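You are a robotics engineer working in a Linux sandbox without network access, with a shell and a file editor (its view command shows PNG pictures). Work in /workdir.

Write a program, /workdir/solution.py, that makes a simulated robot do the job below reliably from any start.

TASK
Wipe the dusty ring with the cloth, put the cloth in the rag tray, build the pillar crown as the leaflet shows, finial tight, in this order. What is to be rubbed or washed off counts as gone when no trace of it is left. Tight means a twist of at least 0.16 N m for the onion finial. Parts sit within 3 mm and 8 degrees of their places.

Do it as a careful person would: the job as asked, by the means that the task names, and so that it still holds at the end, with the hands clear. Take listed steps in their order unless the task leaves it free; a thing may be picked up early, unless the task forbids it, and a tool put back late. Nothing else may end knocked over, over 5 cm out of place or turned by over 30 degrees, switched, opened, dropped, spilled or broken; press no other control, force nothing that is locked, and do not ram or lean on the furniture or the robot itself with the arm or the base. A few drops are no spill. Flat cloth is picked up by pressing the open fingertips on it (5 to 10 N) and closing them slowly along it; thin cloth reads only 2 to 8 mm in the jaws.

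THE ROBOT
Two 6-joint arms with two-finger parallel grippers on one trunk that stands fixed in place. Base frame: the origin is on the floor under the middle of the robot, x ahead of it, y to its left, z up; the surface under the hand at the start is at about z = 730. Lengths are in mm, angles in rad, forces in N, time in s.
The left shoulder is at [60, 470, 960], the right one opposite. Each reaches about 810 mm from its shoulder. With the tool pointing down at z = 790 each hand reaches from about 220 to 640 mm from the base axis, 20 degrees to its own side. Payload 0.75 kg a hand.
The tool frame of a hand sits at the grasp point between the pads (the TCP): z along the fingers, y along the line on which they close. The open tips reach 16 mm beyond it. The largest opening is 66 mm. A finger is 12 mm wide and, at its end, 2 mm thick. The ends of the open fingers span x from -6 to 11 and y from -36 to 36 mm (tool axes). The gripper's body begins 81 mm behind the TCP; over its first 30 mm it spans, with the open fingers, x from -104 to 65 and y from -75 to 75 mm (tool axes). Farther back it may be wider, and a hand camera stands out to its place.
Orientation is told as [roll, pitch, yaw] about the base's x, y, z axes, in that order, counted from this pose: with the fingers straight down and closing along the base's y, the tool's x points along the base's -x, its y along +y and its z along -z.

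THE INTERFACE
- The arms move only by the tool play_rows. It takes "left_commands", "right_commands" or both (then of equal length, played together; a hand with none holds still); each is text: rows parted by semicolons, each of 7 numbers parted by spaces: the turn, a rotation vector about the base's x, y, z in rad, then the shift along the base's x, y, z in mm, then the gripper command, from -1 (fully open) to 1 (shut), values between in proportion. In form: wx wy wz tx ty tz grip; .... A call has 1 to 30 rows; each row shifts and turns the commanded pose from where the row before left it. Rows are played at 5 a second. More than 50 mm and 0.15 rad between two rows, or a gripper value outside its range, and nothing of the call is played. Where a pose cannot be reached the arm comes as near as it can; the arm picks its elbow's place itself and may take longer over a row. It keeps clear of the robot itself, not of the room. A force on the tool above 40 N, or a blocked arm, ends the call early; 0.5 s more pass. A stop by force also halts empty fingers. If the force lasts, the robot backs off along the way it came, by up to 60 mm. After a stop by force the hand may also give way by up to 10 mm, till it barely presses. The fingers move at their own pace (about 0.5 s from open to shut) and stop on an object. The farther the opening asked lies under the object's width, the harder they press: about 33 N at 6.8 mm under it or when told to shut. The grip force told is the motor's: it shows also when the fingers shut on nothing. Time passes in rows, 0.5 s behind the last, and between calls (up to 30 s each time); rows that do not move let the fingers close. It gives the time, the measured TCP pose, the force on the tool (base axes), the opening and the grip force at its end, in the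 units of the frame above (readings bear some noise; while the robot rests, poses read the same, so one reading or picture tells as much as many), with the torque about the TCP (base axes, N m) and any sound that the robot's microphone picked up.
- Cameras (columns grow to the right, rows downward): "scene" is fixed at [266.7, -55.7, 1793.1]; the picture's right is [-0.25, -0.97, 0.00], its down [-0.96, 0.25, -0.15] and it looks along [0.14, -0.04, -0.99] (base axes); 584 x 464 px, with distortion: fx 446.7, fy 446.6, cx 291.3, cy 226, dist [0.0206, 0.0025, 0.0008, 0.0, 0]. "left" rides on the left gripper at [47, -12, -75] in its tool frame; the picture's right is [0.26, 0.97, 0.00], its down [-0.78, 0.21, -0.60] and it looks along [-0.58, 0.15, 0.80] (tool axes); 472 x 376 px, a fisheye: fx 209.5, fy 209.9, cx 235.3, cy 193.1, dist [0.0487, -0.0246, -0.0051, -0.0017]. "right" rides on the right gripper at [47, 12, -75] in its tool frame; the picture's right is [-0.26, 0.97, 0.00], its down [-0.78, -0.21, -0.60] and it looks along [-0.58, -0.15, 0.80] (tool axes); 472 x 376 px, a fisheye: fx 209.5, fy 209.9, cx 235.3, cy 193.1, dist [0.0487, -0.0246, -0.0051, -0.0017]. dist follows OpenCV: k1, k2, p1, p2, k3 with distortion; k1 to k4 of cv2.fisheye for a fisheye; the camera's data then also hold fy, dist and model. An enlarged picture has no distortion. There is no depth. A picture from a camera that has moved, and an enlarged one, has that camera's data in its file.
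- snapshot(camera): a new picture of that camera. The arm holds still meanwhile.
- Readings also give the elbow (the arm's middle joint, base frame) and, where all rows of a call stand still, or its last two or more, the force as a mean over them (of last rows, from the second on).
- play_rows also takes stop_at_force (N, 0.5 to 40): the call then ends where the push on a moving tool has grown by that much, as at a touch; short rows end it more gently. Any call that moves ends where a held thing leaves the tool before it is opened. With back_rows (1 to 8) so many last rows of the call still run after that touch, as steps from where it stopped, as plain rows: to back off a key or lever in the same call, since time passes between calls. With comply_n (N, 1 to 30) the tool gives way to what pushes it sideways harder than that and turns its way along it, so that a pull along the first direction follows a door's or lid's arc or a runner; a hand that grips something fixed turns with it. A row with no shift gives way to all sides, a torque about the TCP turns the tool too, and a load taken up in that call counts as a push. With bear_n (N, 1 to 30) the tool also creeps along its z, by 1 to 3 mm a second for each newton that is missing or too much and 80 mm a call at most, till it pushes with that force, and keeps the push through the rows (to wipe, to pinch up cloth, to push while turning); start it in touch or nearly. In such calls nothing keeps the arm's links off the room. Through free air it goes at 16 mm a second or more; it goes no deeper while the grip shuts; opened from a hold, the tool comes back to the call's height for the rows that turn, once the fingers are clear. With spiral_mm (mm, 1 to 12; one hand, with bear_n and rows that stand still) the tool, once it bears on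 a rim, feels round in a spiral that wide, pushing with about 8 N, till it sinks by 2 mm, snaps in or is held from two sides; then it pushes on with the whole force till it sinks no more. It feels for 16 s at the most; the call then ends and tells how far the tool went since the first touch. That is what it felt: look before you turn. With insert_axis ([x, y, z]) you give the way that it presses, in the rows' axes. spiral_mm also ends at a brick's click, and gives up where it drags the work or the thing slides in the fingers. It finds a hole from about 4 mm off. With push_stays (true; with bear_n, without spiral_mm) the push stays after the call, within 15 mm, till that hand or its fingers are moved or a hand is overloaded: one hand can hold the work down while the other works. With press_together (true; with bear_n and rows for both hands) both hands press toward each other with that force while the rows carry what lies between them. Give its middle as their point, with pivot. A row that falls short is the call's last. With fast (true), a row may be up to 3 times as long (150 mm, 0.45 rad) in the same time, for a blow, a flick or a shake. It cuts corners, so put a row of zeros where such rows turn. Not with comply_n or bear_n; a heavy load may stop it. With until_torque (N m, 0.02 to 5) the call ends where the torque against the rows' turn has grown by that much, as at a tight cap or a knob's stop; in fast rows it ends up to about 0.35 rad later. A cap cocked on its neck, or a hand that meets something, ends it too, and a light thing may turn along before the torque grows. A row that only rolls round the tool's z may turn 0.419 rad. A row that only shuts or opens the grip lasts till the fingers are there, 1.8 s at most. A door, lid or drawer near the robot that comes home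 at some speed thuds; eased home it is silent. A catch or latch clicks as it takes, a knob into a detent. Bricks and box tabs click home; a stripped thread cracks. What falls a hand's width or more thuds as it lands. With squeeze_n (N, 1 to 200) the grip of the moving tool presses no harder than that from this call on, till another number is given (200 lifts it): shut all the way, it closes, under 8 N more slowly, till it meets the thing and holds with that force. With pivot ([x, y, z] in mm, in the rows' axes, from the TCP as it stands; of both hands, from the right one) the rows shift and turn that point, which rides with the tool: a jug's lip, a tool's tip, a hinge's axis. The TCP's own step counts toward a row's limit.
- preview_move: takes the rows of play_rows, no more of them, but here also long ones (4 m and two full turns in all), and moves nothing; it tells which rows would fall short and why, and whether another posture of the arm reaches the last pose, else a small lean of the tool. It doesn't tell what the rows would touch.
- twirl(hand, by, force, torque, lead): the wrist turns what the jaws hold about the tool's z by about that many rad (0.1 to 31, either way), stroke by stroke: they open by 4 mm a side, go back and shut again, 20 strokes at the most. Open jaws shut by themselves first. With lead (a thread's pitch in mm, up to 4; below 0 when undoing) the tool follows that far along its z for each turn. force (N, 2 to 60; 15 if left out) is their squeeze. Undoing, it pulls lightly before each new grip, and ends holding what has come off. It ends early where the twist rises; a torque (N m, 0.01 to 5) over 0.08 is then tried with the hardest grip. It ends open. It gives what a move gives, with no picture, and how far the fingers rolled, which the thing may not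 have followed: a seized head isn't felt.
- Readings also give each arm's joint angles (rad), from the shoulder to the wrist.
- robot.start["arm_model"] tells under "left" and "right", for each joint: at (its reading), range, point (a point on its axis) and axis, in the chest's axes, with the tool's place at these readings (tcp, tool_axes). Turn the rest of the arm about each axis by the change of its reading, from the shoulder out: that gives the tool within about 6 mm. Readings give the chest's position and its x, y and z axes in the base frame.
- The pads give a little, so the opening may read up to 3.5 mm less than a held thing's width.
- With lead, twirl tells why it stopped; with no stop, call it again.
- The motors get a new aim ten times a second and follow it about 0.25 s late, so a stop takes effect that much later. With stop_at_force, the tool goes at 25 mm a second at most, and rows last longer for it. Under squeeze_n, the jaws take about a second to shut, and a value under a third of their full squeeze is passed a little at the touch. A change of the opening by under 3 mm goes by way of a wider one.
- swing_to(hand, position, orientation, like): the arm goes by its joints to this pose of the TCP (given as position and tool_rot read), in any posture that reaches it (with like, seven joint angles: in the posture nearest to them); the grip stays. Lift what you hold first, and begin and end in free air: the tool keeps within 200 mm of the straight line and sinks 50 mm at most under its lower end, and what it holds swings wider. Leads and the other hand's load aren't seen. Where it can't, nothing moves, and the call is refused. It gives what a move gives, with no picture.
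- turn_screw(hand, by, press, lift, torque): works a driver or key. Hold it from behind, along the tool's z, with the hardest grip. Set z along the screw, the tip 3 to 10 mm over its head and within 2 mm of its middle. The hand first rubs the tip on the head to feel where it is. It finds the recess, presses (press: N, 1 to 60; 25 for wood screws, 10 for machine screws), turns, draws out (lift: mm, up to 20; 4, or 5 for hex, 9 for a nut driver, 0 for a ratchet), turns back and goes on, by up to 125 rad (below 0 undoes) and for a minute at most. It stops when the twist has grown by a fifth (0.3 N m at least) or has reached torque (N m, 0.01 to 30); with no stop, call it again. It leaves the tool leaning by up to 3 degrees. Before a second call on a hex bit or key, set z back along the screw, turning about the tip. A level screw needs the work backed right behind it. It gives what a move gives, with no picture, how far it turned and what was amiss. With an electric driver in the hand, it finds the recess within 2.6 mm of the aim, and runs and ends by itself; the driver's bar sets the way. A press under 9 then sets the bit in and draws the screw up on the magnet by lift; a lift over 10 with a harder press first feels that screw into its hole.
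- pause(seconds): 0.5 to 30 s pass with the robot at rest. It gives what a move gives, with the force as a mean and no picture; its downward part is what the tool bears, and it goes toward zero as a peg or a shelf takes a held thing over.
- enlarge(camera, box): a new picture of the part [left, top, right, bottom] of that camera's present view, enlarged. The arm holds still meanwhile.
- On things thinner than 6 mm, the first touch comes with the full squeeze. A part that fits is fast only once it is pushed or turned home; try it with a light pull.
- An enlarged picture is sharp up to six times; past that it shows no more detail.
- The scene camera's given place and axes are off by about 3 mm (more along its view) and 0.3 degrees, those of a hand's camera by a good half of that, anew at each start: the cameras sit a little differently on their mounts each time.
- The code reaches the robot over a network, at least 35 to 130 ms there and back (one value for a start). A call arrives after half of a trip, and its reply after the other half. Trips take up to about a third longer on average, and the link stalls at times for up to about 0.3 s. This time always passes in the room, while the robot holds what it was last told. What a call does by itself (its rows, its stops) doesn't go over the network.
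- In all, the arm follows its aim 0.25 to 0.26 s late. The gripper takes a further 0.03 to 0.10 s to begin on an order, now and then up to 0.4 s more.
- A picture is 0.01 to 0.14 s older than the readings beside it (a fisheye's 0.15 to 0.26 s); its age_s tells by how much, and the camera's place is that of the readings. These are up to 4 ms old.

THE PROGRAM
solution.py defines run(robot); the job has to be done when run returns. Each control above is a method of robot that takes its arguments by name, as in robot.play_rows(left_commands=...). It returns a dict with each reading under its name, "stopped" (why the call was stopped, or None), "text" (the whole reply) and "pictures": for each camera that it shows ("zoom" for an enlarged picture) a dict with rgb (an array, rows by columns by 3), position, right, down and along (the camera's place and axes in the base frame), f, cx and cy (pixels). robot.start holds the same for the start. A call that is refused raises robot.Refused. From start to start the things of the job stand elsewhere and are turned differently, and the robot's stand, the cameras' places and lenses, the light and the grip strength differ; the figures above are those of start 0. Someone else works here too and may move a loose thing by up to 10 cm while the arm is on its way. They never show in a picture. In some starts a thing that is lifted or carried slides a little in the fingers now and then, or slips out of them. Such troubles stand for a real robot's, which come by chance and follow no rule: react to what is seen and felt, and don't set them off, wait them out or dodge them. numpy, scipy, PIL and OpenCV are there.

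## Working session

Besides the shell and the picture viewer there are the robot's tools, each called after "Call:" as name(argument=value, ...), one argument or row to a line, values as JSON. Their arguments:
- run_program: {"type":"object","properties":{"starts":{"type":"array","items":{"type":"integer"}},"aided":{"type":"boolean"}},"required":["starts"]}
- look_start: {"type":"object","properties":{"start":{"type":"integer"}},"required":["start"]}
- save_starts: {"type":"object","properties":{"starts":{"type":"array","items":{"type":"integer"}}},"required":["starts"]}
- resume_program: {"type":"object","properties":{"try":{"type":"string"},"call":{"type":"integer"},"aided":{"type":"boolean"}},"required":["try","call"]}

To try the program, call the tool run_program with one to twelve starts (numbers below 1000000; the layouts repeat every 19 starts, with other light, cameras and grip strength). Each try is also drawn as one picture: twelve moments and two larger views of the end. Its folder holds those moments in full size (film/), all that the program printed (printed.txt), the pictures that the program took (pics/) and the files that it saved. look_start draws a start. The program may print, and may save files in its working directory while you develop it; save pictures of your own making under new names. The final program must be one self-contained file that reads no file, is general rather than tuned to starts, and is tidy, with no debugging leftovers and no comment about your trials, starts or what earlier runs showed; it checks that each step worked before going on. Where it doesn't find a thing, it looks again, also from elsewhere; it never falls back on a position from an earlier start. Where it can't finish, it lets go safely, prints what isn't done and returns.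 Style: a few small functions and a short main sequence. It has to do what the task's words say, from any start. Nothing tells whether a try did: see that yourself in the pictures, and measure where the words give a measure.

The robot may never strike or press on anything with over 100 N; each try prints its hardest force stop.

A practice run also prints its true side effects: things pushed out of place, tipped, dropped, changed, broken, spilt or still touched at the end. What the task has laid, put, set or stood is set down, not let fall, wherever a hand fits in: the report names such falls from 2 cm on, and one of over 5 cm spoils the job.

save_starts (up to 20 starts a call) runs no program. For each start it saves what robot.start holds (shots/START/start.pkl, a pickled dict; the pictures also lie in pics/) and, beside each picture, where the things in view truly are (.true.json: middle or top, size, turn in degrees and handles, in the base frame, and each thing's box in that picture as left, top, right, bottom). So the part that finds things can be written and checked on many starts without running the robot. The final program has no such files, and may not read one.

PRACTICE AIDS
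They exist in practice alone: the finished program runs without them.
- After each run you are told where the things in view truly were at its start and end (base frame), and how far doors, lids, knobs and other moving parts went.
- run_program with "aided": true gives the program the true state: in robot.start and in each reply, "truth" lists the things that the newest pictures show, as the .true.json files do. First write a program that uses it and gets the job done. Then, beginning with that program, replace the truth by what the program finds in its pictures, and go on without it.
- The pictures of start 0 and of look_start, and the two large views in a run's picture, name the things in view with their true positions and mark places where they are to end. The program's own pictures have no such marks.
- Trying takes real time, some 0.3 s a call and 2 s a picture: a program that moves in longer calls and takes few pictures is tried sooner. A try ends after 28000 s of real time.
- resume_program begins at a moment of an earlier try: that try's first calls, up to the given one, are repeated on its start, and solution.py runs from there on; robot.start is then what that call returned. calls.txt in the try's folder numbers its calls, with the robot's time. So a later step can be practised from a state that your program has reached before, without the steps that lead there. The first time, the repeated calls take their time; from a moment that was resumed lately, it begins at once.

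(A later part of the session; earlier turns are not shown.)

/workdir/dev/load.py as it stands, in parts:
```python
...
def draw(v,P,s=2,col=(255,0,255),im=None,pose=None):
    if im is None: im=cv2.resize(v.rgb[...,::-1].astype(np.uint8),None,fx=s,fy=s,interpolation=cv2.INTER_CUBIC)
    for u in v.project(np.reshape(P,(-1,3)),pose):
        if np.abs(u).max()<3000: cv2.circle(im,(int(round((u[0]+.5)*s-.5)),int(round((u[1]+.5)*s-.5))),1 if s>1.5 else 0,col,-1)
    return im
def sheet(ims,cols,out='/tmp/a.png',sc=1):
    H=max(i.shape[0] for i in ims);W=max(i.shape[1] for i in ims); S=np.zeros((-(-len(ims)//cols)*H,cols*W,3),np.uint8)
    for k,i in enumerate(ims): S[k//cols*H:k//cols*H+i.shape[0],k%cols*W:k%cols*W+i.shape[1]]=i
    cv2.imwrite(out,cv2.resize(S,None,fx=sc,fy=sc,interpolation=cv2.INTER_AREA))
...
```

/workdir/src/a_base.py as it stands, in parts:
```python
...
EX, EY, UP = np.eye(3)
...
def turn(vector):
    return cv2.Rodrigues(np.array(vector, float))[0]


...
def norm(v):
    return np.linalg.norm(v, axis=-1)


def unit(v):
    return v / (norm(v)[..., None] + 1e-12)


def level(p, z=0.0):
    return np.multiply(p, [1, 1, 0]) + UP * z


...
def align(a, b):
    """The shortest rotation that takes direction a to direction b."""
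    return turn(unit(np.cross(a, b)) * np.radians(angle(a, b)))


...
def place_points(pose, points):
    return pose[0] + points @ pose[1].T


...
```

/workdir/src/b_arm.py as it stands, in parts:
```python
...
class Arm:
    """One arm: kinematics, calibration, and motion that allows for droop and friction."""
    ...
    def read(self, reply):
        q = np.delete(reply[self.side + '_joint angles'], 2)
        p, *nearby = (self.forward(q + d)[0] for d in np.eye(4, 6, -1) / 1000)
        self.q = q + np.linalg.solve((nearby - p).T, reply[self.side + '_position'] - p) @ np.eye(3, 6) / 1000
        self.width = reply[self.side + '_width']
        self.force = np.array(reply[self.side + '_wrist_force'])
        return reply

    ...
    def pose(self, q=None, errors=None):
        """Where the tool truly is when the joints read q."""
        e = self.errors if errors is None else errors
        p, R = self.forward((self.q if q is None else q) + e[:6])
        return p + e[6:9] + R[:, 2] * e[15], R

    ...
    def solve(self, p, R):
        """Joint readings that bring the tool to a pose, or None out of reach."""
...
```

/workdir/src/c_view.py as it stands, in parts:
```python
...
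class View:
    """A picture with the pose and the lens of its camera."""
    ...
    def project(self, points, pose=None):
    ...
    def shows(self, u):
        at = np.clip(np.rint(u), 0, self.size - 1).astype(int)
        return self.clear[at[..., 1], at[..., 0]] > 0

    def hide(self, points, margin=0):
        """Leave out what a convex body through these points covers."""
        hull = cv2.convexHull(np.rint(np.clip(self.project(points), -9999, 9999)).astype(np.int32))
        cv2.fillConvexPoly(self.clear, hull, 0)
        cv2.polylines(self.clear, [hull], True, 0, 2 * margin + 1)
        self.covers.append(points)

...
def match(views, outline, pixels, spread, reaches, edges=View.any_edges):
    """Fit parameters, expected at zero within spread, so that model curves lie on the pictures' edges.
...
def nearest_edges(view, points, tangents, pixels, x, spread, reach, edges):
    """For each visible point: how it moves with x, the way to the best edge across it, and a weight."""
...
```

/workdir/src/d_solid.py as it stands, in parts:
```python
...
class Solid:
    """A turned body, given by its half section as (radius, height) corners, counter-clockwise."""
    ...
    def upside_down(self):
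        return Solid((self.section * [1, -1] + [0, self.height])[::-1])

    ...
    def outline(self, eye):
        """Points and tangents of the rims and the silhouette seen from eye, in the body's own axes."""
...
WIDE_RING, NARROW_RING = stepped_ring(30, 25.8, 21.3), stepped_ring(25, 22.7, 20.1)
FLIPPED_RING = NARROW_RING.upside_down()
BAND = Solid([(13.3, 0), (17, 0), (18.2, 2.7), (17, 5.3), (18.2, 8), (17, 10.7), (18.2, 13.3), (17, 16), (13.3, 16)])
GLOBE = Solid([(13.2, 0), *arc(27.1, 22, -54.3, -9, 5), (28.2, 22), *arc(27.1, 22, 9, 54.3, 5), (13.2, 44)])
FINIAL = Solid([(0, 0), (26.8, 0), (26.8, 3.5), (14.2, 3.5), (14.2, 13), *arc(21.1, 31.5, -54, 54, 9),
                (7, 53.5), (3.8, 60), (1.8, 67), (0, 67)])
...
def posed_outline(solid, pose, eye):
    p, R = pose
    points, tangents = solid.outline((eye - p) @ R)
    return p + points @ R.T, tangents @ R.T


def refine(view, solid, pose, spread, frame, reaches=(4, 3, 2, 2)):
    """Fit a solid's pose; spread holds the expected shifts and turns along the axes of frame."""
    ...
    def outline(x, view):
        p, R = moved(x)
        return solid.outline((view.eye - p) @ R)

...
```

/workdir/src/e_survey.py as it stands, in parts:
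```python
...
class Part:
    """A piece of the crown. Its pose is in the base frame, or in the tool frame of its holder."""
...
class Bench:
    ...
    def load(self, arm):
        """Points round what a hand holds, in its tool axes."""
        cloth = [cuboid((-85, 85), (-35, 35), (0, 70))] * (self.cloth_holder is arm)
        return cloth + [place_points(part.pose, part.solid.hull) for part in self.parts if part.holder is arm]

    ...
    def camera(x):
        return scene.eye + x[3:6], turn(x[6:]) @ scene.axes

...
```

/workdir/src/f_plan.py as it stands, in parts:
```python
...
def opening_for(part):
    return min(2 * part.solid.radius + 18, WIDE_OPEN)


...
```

```bash
cd /workdir && cat > dev/zooms.py <<'E'
# zooms(dirs) -> list of dict(view,tag,pose,true,held,dir,call,arm pose) for every sharpen call in these runs
exec(open('/workdir/dev/load.py').read())
import re
def zooms(dirs):
    out=[]
    for d in dirs:
        st,log=pickle.load(open(d+'/rec.pkl','rb')); S=pickle.load(open(sorted(glob.glob(d+'/state_*.pkl'))[-1],'rb'))
        A={}
        for s,v in zip(('left','right'),S['arms']): A[s]=Arm.__new__(Arm); vars(A[s]).update(v)
        tags={int(f.split('ov_')[1][:3]):f.split('_Z')[1][:-4] for f in glob.glob(d+'/ov_*_Z*')}
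        ctx=''
        for l in open(d+'/log.txt'):
            m=re.match(r' *(\d+) +\d+ +fit ([a-z]+ ?[a-z]*)$',l)
            if m: ctx=m[2]
            if ' screw' in l: ctx='finial'
            m=re.match(r' *(\d+).*zoom q(\S+) \[(.*?)\].*lean \[(.*?)\](?: vs true \[(.*?)\] tilt (\d+))?',l)
            if not m: continue
            i=int(m[1]); n,k,o=log[i-1]; a=A[k['camera']]
            a.read(next(x[2] for x in log[i-1::-1] if x[0]=='play_rows'))
            f=lambda s:np.array(s.split(),float); ax=np.radians(f(m[4])); ax=np.r_[ax,np.sqrt(1-ax@ax)]
            tag=tags[i]; p=f(m[3]); h=74.5 if '149' in tag else int(tag.split('h')[1])/2
            out.append(dict(pic=o['pictures']['zoom'],cam=a.camera(),side=a.side,tag=tag,pose=(p,align(UP,ax)),true=p+ax*h-f(m[5]) if m[5] else None,tilt=m[6] and int(m[6]),
                 dir=d,call=i,tool=a.pose(),width=a.width,ctx=ctx,held=a.width<opening_for(Part('',{'r30h24':WIDE_RING,'r18h16':BAND,'r28h44':GLOBE,'r25h24':NARROW_RING,'r26h67':FINIAL}.get(tag,BAND),0))-3))
    return out
def view_of(z): return View(z['pic'],z['cam'],z['side'])
def dense(v,solid,pose,s=2,im=None,col=(255,0,255)):
    return draw(v,posed_outline(solid,pose,v.eye)[0],s,col,im)
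E
cat > /tmp/t.py <<'E'
exec(open('dev/zooms.py').read())
Z=zooms(glob.glob('runs/033_*')); 
from collections import Counter; print(Counter((z['tag'],z['held']) for z in Z))
G=[z for z in Z if z['tag']=='r28h44' and z['call'] in(140,121)][:2]
sheet([dense(view_of(z),GLOBE,z['pose'],1.7) for z in G],2)
E
python3 /tmp/t.py
```

```text
Counter({('r18h16', np.True_): 11, ('r30h149', np.True_): 10, ('r25h24', True): 10, ('r26h67', True): 8, ('r30h24', True): 6, ('r28h44', True): 6, ('r18h16', np.False_): 5, ('r26h67', False): 5, ('r25h24', False): 4, ('r30h24', False): 3, ('r12h149', np.False_): 3, ('r28h44', False): 3, ('r30h149', np.False_): 3})
```

View /tmp/a.png

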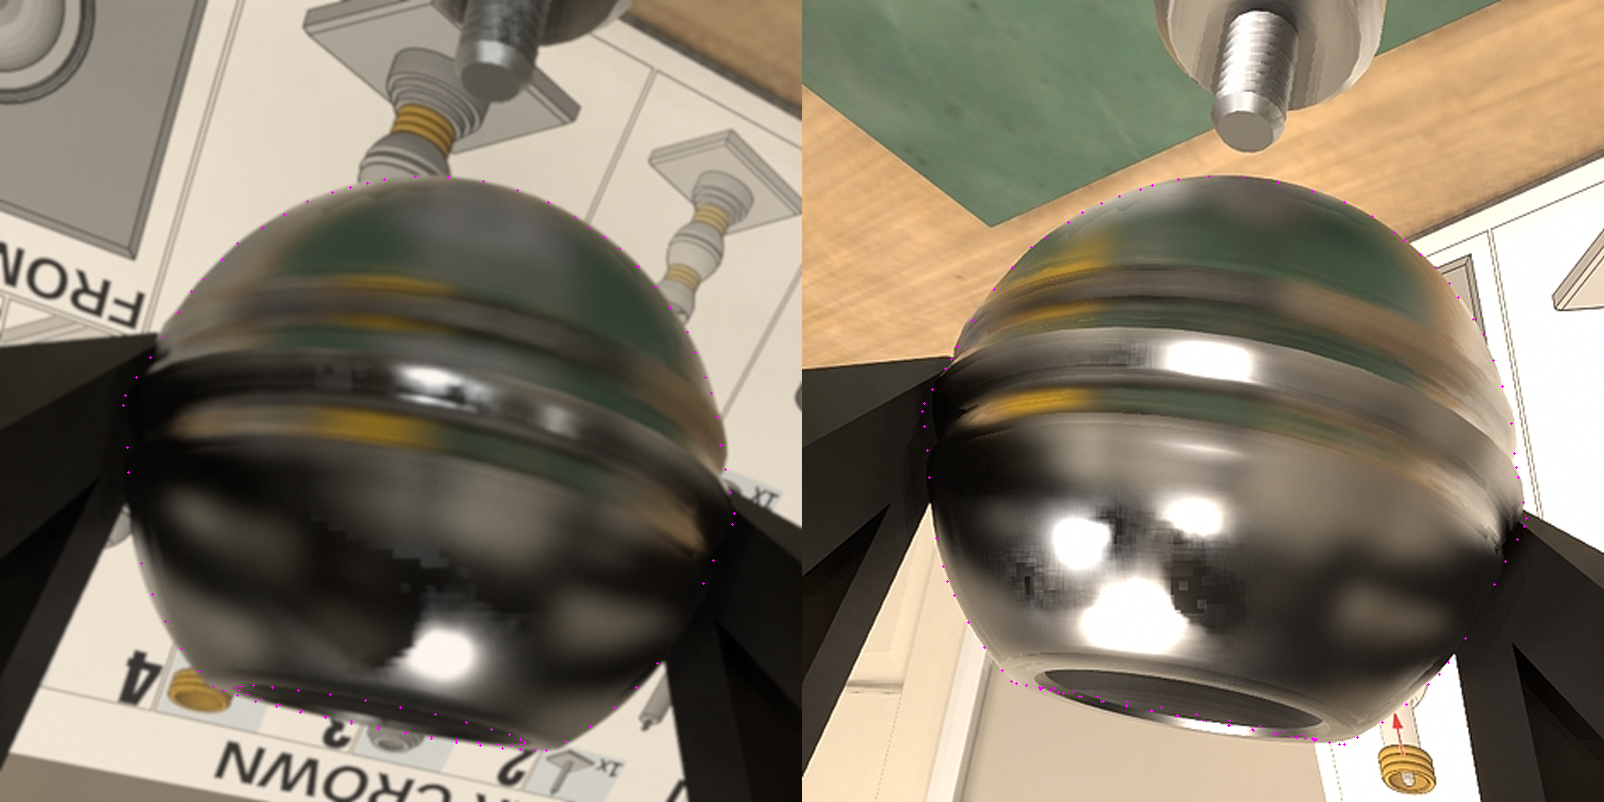

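```bash
cd /workdir && cat > /tmp/t.py <<'E'
exec(open('dev/zooms.py').read())
Z=zooms(glob.glob('runs/033_*')); 
print([(z['dir'][9:],z['call'],z['tag'],z['tilt']) for z in Z if z['tag'] in('r30h24','r25h24')])
g=lambda d,c:[z for z in Z if z['dir'].endswith(d) and z['call']==c][0]
sheet([dense(view_of(z),s,z['pose'],1.6) for z,s in ((g('t4',74),WIDE_RING),([z for z in Z if z['tag']=='r25h24' and z['dir'].endswith('14')][-1],FLIPPED_RING))],2)
E
python3 /tmp/t.py
```

```text
[('start4', 66, 'r30h24', 0), ('start4', 71, 'r30h24', 0), ('start4', 74, 'r30h24', 3), ('start4', 161, 'r25h24', 0), ('start4', 166, 'r25h24', 0), ('start4', 176, 'r25h24', 127), ('start4', 180, 'r25h24', 179), ('start4', 192, 'r25h24', 180), ('start4', 197, 'r25h24', 180), ('start4', 201, 'r25h24', 179), ('start14', 47, 'r30h24', 0), ('start14', 52, 'r30h24', 0), ('start14', 56, 'r30h24', 2), ('start14', 142, 'r25h24', 0), ('start14', 147, 'r25h24', 1), ('start14', 158, 'r25h24', 127), ('start14', 162, 'r25h24', 179), ('start14', 174, 'r25h24', 180), ('start14', 179, 'r25h24', 180), ('start14', 182, 'r25h24', 179), ('start3', 59, 'r30h24', 0), ('start3', 64, 'r30h24', 0), ('start3', 67, 'r30h24', 0)]
```

View /tmp/a.png

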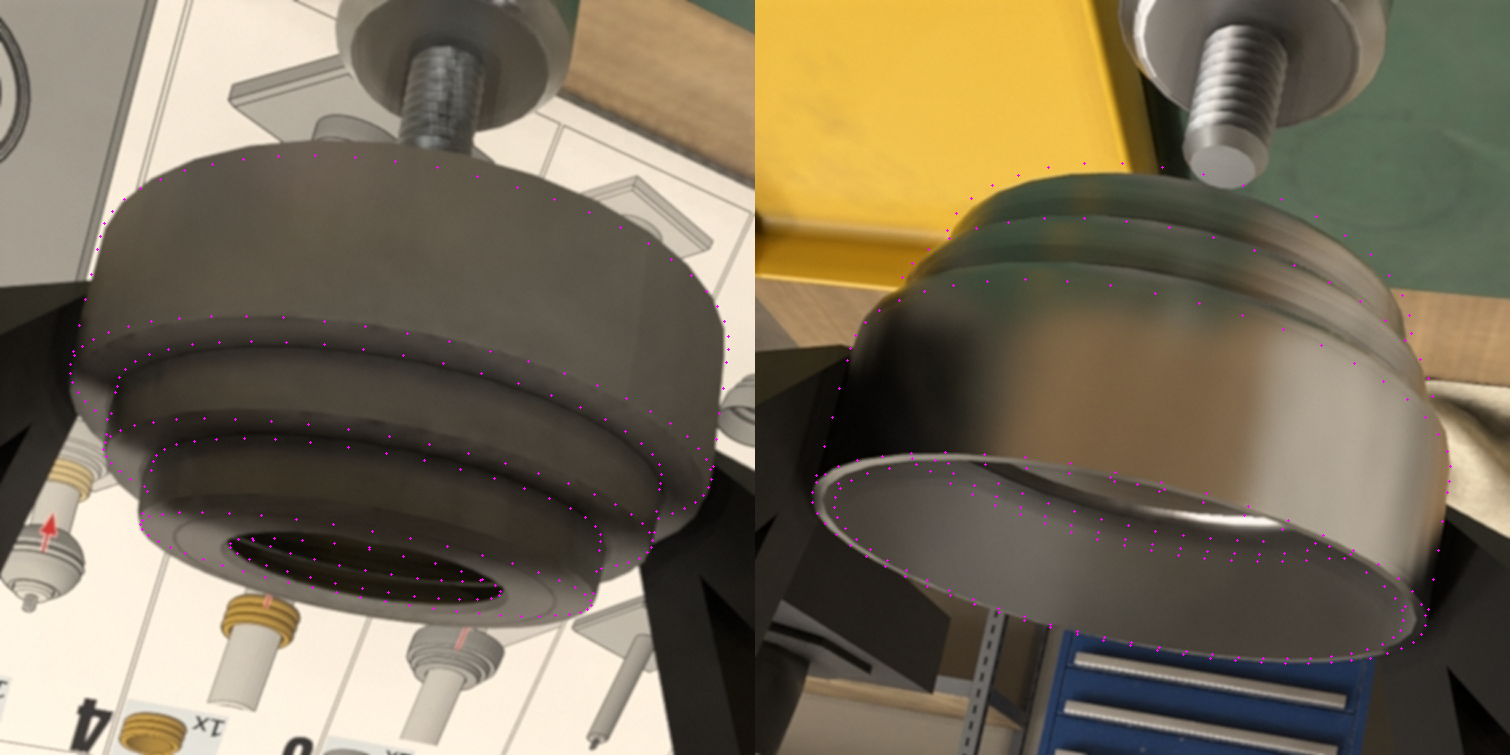

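```bash
cd /workdir && cat > /tmp/t.py <<'E'
exec(open('dev/zooms.py').read())
Z=zooms(glob.glob('runs/033_*')); 
g=lambda d,c:[z for z in Z if z['dir'].endswith(d) and z['call']==c][0]
st,log=pickle.load(open('runs/032_start4/rec.pkl','rb'))
im=log[54][2]['pictures']['right']['rgb'][...,::-1]
sheet([dense(view_of(z),s,z['pose'],1.2) for z,s in ((g('t4',192),FLIPPED_RING),(g('t4',180),FLIPPED_RING))]+[cv2.resize(im[40:230,140:330],None,fx=3,fy=3,interpolation=cv2.INTER_CUBIC)],3,sc=.9)
E
python3 /tmp/t.py
```

```text
(no output)
```

View /tmp/a.png

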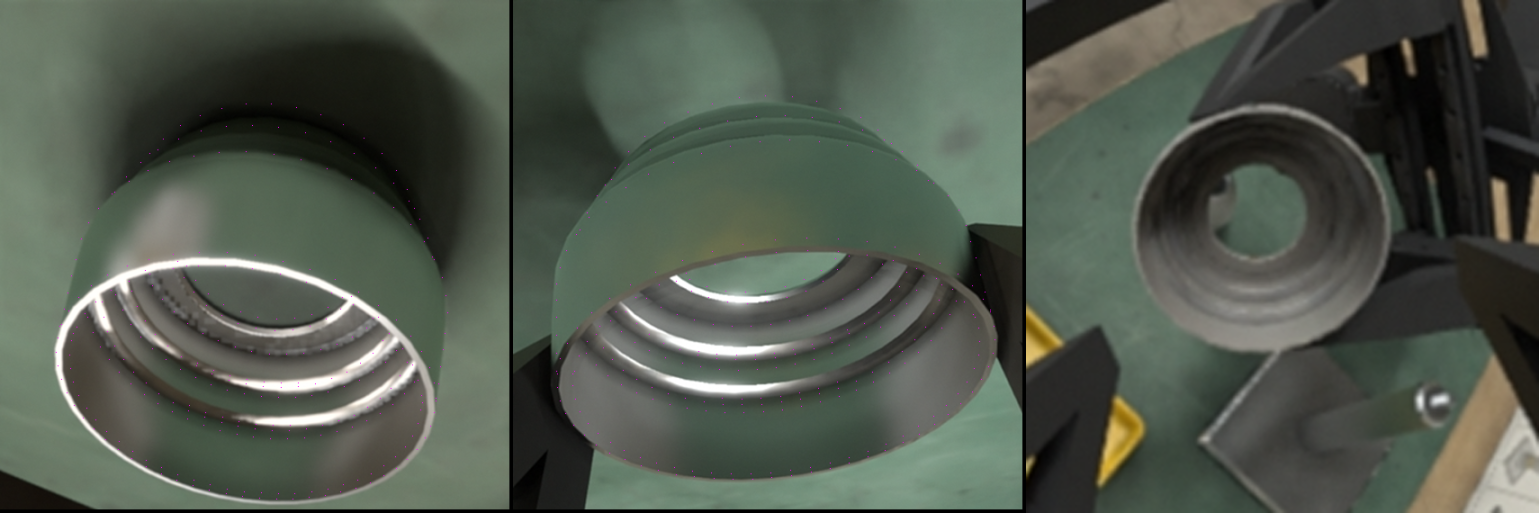

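```bash
cd /workdir && cat > dev/shape.py <<'E'
exec(open('/workdir/dev/zooms.py').read())
def index_of(solid,P):
    rz=np.c_[norm(P[:,:2]),P[:,2]]; S=solid.section; D=np.roll(S,-1,0)-S
    t=np.clip(((rz[:,None]-S)*D).sum(2)/((D*D).sum(1)+1e-9),0,1); d=norm(rz[:,None]-S-t[...,None]*D); i=d.argmin(1)
    return i,t[np.arange(len(i)),i],np.arctan2(P[:,1],P[:,0])
def pts(S,idx):
    i,t,a=idx; rz=S[i]*(1-t[:,None])+np.roll(S,-1,0)[i]*t[:,None]; return np.c_[rz[:,0]*np.cos(a),rz[:,0]*np.sin(a),rz[:,1]]
def joint_fit(make,th,sig,Z,crease=0.5,reaches=(8,6,5,4,3,3),lean=0.01):
    th=np.array(th,float); th0=th.copy(); sig=np.array(sig,float); n=len(th)
    for z in Z: z.setdefault('view',view_of(z))
    for reach in reaches:
        H=np.eye(n); g=-(th-th0)/sig; keep=[]; res=[]
        for z in Z:
            v=z['view']; p,R=z['pose']; solid=Solid(make(th,z),crease); P,T=solid.outline((v.eye-p)@R); idx=index_of(solid,P)
            sp=np.r_[2,2,2,[z.get('lean',lean)]*3,sig]; x0=z.setdefault('x',np.zeros(6))
            def pixels(x,view,Q):
                if len(Q)!=len(P) or np.abs(x).sum()==0: return view.project(p+Q@R.T)
                return view.project(p+x[:3]+pts(np.array(make(th+x[6:],z),float),idx)@(turn(x[3:6])@R).T)
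            seen=v.shows(v.project(p+P@R.T)); P,T=P[seen],T[seen]; idx=tuple(k[seen] for k in idx)
            J,gap,w=nearest_edges(v,P,T,pixels,np.zeros(6+n),sp,reach,View.any_edges)
            step=np.zeros(6)
            for sc in (reach/1.5,reach/3,reach/4):
                ww=w/(1+((gap-J[:,:6]@step)/sc)**2)/max(sc,1)**2*.3; A=J.T*ww@J; b=J.T*ww@gap; A[:6,:6]+=np.eye(6); b[3:6]-=x0[3:]/sp[3:6]
                step=np.linalg.solve(A[:6,:6],b[:6])
            K=np.linalg.solve(A[:6,:6],A[:6,6:]); H+=A[6:,6:]-A[6:,:6]@K; g+=b[6:]-A[6:,:6]@step; keep.append((z,step,K,sp)); res.append(w@(np.abs(gap-J[:,:6]@step)<1)/len(gap))
        d=np.linalg.solve(H,g); th+=d*sig
        for z,step,K,sp in keep:
            x=(step-K@d)*sp[:6]; z['pose']=z['pose'][0]+x[:3],turn(x[3:])@z['pose'][1]; z['x']+=x
    print('theta',th,'share',np.mean(res).round(2)); return th
def bias(Z,h):
    for z in Z:
        c=z['pose'][0]+z['pose'][1][:,2]*h; los=unit(level(c-z['cam'][0]))
        if z['true'] is not None: z['err']=c-z['true']
E
cat > /tmp/t.py <<'E'
exec(open('dev/shape.py').read())
Z=zooms(glob.glob('runs/033_*')); OUT={}
def ring(t,z):
    a,b,c,z1,z2,e,w,h=t
    S=np.array([(a-w,0),(a,0),(a,z1-e),(a-e,z1),(b,z1),(b,z2-e),(b-e,z2),(c,z2),(c,24-e),(c-e,24),(h,24),(h,24-w),(c-w,24-w),(c-w,z2-w),(b-w,z2-w),(b-w,z1-w),(a-w,z1-w)])
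    return (S*[1,-1]+[0,24])[::-1] if (z['tilt'] or 0)>100 else S
for tag,th in (('r30h24',[30,25.8,21.3,12,18,.8,.9,13]),('r25h24',[25,22.7,20.1,12,18,.8,.9,13])):
    G=[z for z in Z if z['tag']==tag and z['tilt']!=127]; joint_fit(ring,th,[.02,.5,.5,.5,.5,.3,.3,.3],G,lean=.02)
def band(t,z):
    R,g,rf,rc,h=t; bead=lambda z0:[(g+(R-g)*np.sin(a),z0+8/3*(1-np.cos(a))) for a in (.9,np.pi/2,np.pi-.9)]
    return [(rc,0),(rf,0),*bead(0),(g,16/3),*bead(16/3),(g,32/3),*bead(32/3),(rf,16),(rc,16),(h,16-(rc-h)),(h,rc-h)]
B=[z for z in Z if z['tag']=='r18h16' and z['tilt'] is not None]; tb=joint_fit(band,[18.1,16.6,16.8,13.8,13],[.5,.5,.5,.4,.3],B,crease=.8,lean=.02)
def globe(t,z):
    Rs,Rr,w,rf,rc,h,wr=t; a0=np.degrees(np.arcsin(22/Rs)); a1=np.degrees(np.arcsin(w/Rs)); A=lambda f,l:[(Rs*np.cos(a),22+Rs*np.sin(a)) for a in np.radians(np.linspace(f,l,6))]
    return [(rc,0),(rf,0),*A(-a0,-a1)[1:],(Rr,22-wr),(Rr,22+wr),*A(a1,a0)[:-1],(rf,44),(rc,44),(h,44-(rc-h)),(h,rc-h)]
G=[z for z in Z if z['tag']=='r28h44' and z['tilt']<2]
for z in G: z['pose']=z['pose'][0]+(z['pose'][1][:,2]-UP)*22,np.eye(3)
tg=joint_fit(globe,[27.1,28.1,3.5,15.8,13.8,13,1.2],[.5,.5,1,.6,.4,.3,.5],G,crease=.93,lean=.01)
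print([np.degrees(z['pose'][1][:2,2]) for z in G])
sheet([dense(z['view'],Solid(globe(tg,z),.93),z['pose'],1.6) for z in G if z['call'] in(140,132)],2)
E
python3 /tmp/t.py
```

```text
theta [30.   25.62 21.66 12.61 18.69  0.44  0.66 13.08] share 0.36
theta [25.   22.6  19.94 12.16 18.23  0.47  0.68 13.19] share 0.31
theta [18.35 17.41 17.4  13.88 13.08] share 0.77
theta [27.31 28.31  2.55 16.03 13.71 12.88  1.  ] share 0.47
[array([-0.3 , -0.64]), array([-0.25,  0.32]), array([0.16, 0.23]), array([ 0.4 , -0.03]), array([-0.28, -0.27]), array([ 0.02, -0.04]), array([ 0.21, -0.65]), array([0.32, 0.07])]
```

View /tmp/a.png

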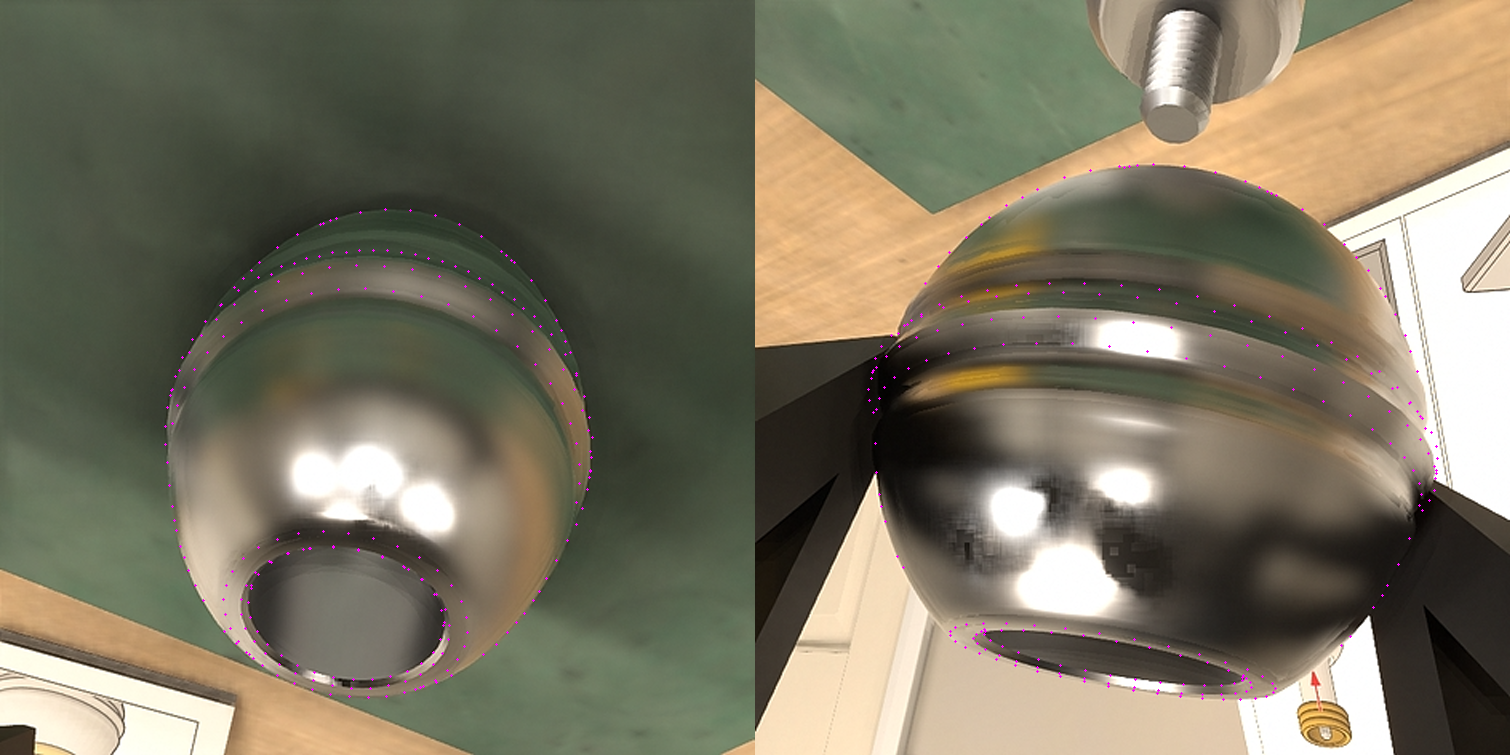

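```bash
cd /workdir && cat > /tmp/t.py <<'E'
exec(open('dev/shape.py').read())
Z=zooms(glob.glob('runs/033_*'))
def ring(a,b,c,z1,z2,e=.5,w=.7,h=13.1):
    return Solid([(a-w,0),(a,0),(a,z1-e),(a-e,z1),(b,z1),(b,z2-e),(b-e,z2),(c,z2),(c,24-e),(c-e,24),(h,24),(h,24-w),(c-w,24-w),(c-w,z2-w),(b-w,z2-w),(b-w,z1-w),(a-w,z1-w)])
H={'dusty ring':12,'first band':36,'globe':52,'second band':96,'bright ring':112,'finial':136}
def pillar(t,z):
    R,top,rc,dc,rs,rt,dt=t
    return [(0,H[z['ctx']]),(R,H[z['ctx']]),(R,top-dc),(rc,top),(rs,top),(rs,149-dt),(rt,149),(0,149)]
P=[z for z in Z if '149' in z['tag'] and z['ctx']!='finial']; pairs=[]
for z in P:
    r=[y for y in Z if y['dir']==z['dir'] and y['call']==z['call']-1][0]; pairs.append((r,z)); z['view']=view_of(z)
    s={'r30h24':WIDE_RING,'r18h16':BAND,'r28h44':GLOBE,'r25h24':FLIPPED_RING}[r['tag']]; z['view'].hide(place_points(r['pose'],s.hull),3)
tp=joint_fit(pillar,[12.5,136,10.6,1.8,3.8,2.6,1.5],[.01,1,.5,.5,.4,.4,.4],P,crease=.8,lean=.01)
sheet([dense(z['view'],Solid(pillar(tp,z),.8),z['pose'],1.1) for z in P[1:15:5]],3)
def band(t,z):
    R,g,rf,rc,h=t; bead=lambda z0:[(g+(R-g)*np.sin(a),z0+8/3*(1-np.cos(a))) for a in (.9,np.pi/2,np.pi-.9)]
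    return [(rc,0),(rf,0),*bead(0),(g,16/3),*bead(16/3),(g,32/3),*bead(32/3),(rf,16),(rc,16),(h,16-(rc-h)),(h,rc-h)]
def globe(t,z):
    Rs,Rr,w,rf,rc,h,wr=t; a0=np.degrees(np.arcsin(22/Rs)); a1=np.degrees(np.arcsin(w/Rs)); A=lambda f,l:[(Rs*np.cos(a),22+Rs*np.sin(a)) for a in np.radians(np.linspace(f,l,6))]
    return [(rc,0),(rf,0),*A(-a0,-a1)[1:],(Rr,22-wr),(Rr,22+wr),*A(a1,a0)[:-1],(rf,44),(rc,44),(h,44-(rc-h)),(h,rc-h)]
S={'r30h24':ring(30,25.6,21.6,12.5,18.5),'r25h24':ring(25,22.6,20,12.2,18.2).upside_down(),'r18h16':Solid(band([18.35,17.4,17.4,13.9,13.08],0),.8),'r28h44':Solid(globe([27.3,28.3,2.55,16,13.7,12.9,1],0),.93)}
for r,z in sorted(pairs,key=lambda p:p[0]['tag']):
    s=S[r['tag']]; v=view_of(r); p,R=r['pose']
    if r['tag']=='r28h44' and r['tilt']<2: p,R=p+(R[:,2]-UP)*22,np.eye(3)
    f=refine(v,s,(p,R),[1,1,1,.01,.05,.01],r['tool'][1],(10,7,5,3,3)); c=f.pose[0]+f.pose[1][:,2]*s.height/2
    los=unit(level(c-v.eye)); B=np.array([los,np.cross(UP,los),UP])
    top=z['pose'][0]+z['pose'][1][:,2]*149; et=top-(level(z['true'],891))
    print(r['tag'],r['dir'][9:],'q%.2f'%f.quality,'ring-pillar err',B@(c-r['true']-et),'pillar lean',np.degrees(B[:2]@z['pose'][1][:,2]),'ring lean',np.degrees(B[:2]@f.pose[1][:,2]),r['tilt'],'y',((c-r['tool'][0])@r['tool'][1]))
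E
python3 /tmp/t.py
```

```text
theta [ 12.5  136.99  10.44   2.12   3.91   2.88   1.48] share 0.74
r18h16 start4 q0.49 ring-pillar err [-0.14  0.23  0.29] pillar lean [ 0.29 -0.25] ring lean [0.06 0.16] 0 y [ 4.16  1.14 12.05]
r18h16 start4 q0.46 ring-pillar err [-1.37  0.99  0.27] pillar lean [-0.17 -0.22] ring lean [0.26 0.74] 1 y [ 4.74  1.13 13.84]
r18h16 start14 q0.50 ring-pillar err [-0.75  0.31  0.19] pillar lean [-0.28 -0.26] ring lean [0.19 0.49] 1 y [ 5.13  0.75 11.95]
r18h16 start14 q0.52 ring-pillar err [1.08 0.23 0.27] pillar lean [0.64 0.23] ring lean [-1.38 -0.88] 2 y [ 3.82  0.7  12.73]
r18h16 start3 q0.51 ring-pillar err [-0.02  0.21  0.23] pillar lean [-0.07  0.14] ring lean [0.05 0.22] 0 y [ 3.49  0.59 12.68]
r18h16 start3 q0.49 ring-pillar err [ 0.14 -0.19  0.19] pillar lean [0.17 0.06] ring lean [20.5  -2.64] 21 y [ 2.89  0.6  11.34]
r25h24 start4 q0.11 ring-pillar err [ 0.12  0.   -0.57] pillar lean [ 0.39 -0.04] ring lean [0.37 0.3 ] 179 y [ 9.12  1.15 13.71]
r25h24 start14 q0.11 ring-pillar err [ 1.49 -0.03 -0.37] pillar lean [ 0.01 -0.02] ring lean [ 0.4  -0.05] 179 y [ 8.3   0.87 14.5 ]
r28h44 start4 q0.30 ring-pillar err [-0.81  0.04  0.15] pillar lean [ 0.15 -0.46] ring lean [-3.51  1.97] 5 y [3.73 0.92 8.86]
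r28h44 start14 q0.28 ring-pillar err [-0.86 -0.81  0.41] pillar lean [-0.36 -0.08] ring lean [ 0.36 -0.21] 1 y [3.03 0.49 9.23]
r28h44 start3 q0.29 ring-pillar err [-0.86 -0.22  0.27] pillar lean [-0.43  0.14] ring lean [0.21 0.3 ] 1 y [ 4.2   0.37 11.55]
r30h24 start4 q0.12 ring-pillar err [-0.76  0.28  0.18] pillar lean [ 0.26 -0.2 ] ring lean [ 1.49 -0.3 ] 3 y [3.12 0.97 7.79]
r30h24 start14 q0.12 ring-pillar err [-0.27 -0.43 -0.06] pillar lean [ 0.03 -0.33] ring lean [-0.85  0.66] 2 y [3.55 0.68 8.39]
r30h24 start3 q0.15 ring-pillar err [-0.47  0.36  0.46] pillar lean [-0.39  0.01] ring lean [ 1.13 -0.14] 0 y [3.32 0.61 6.92]
```

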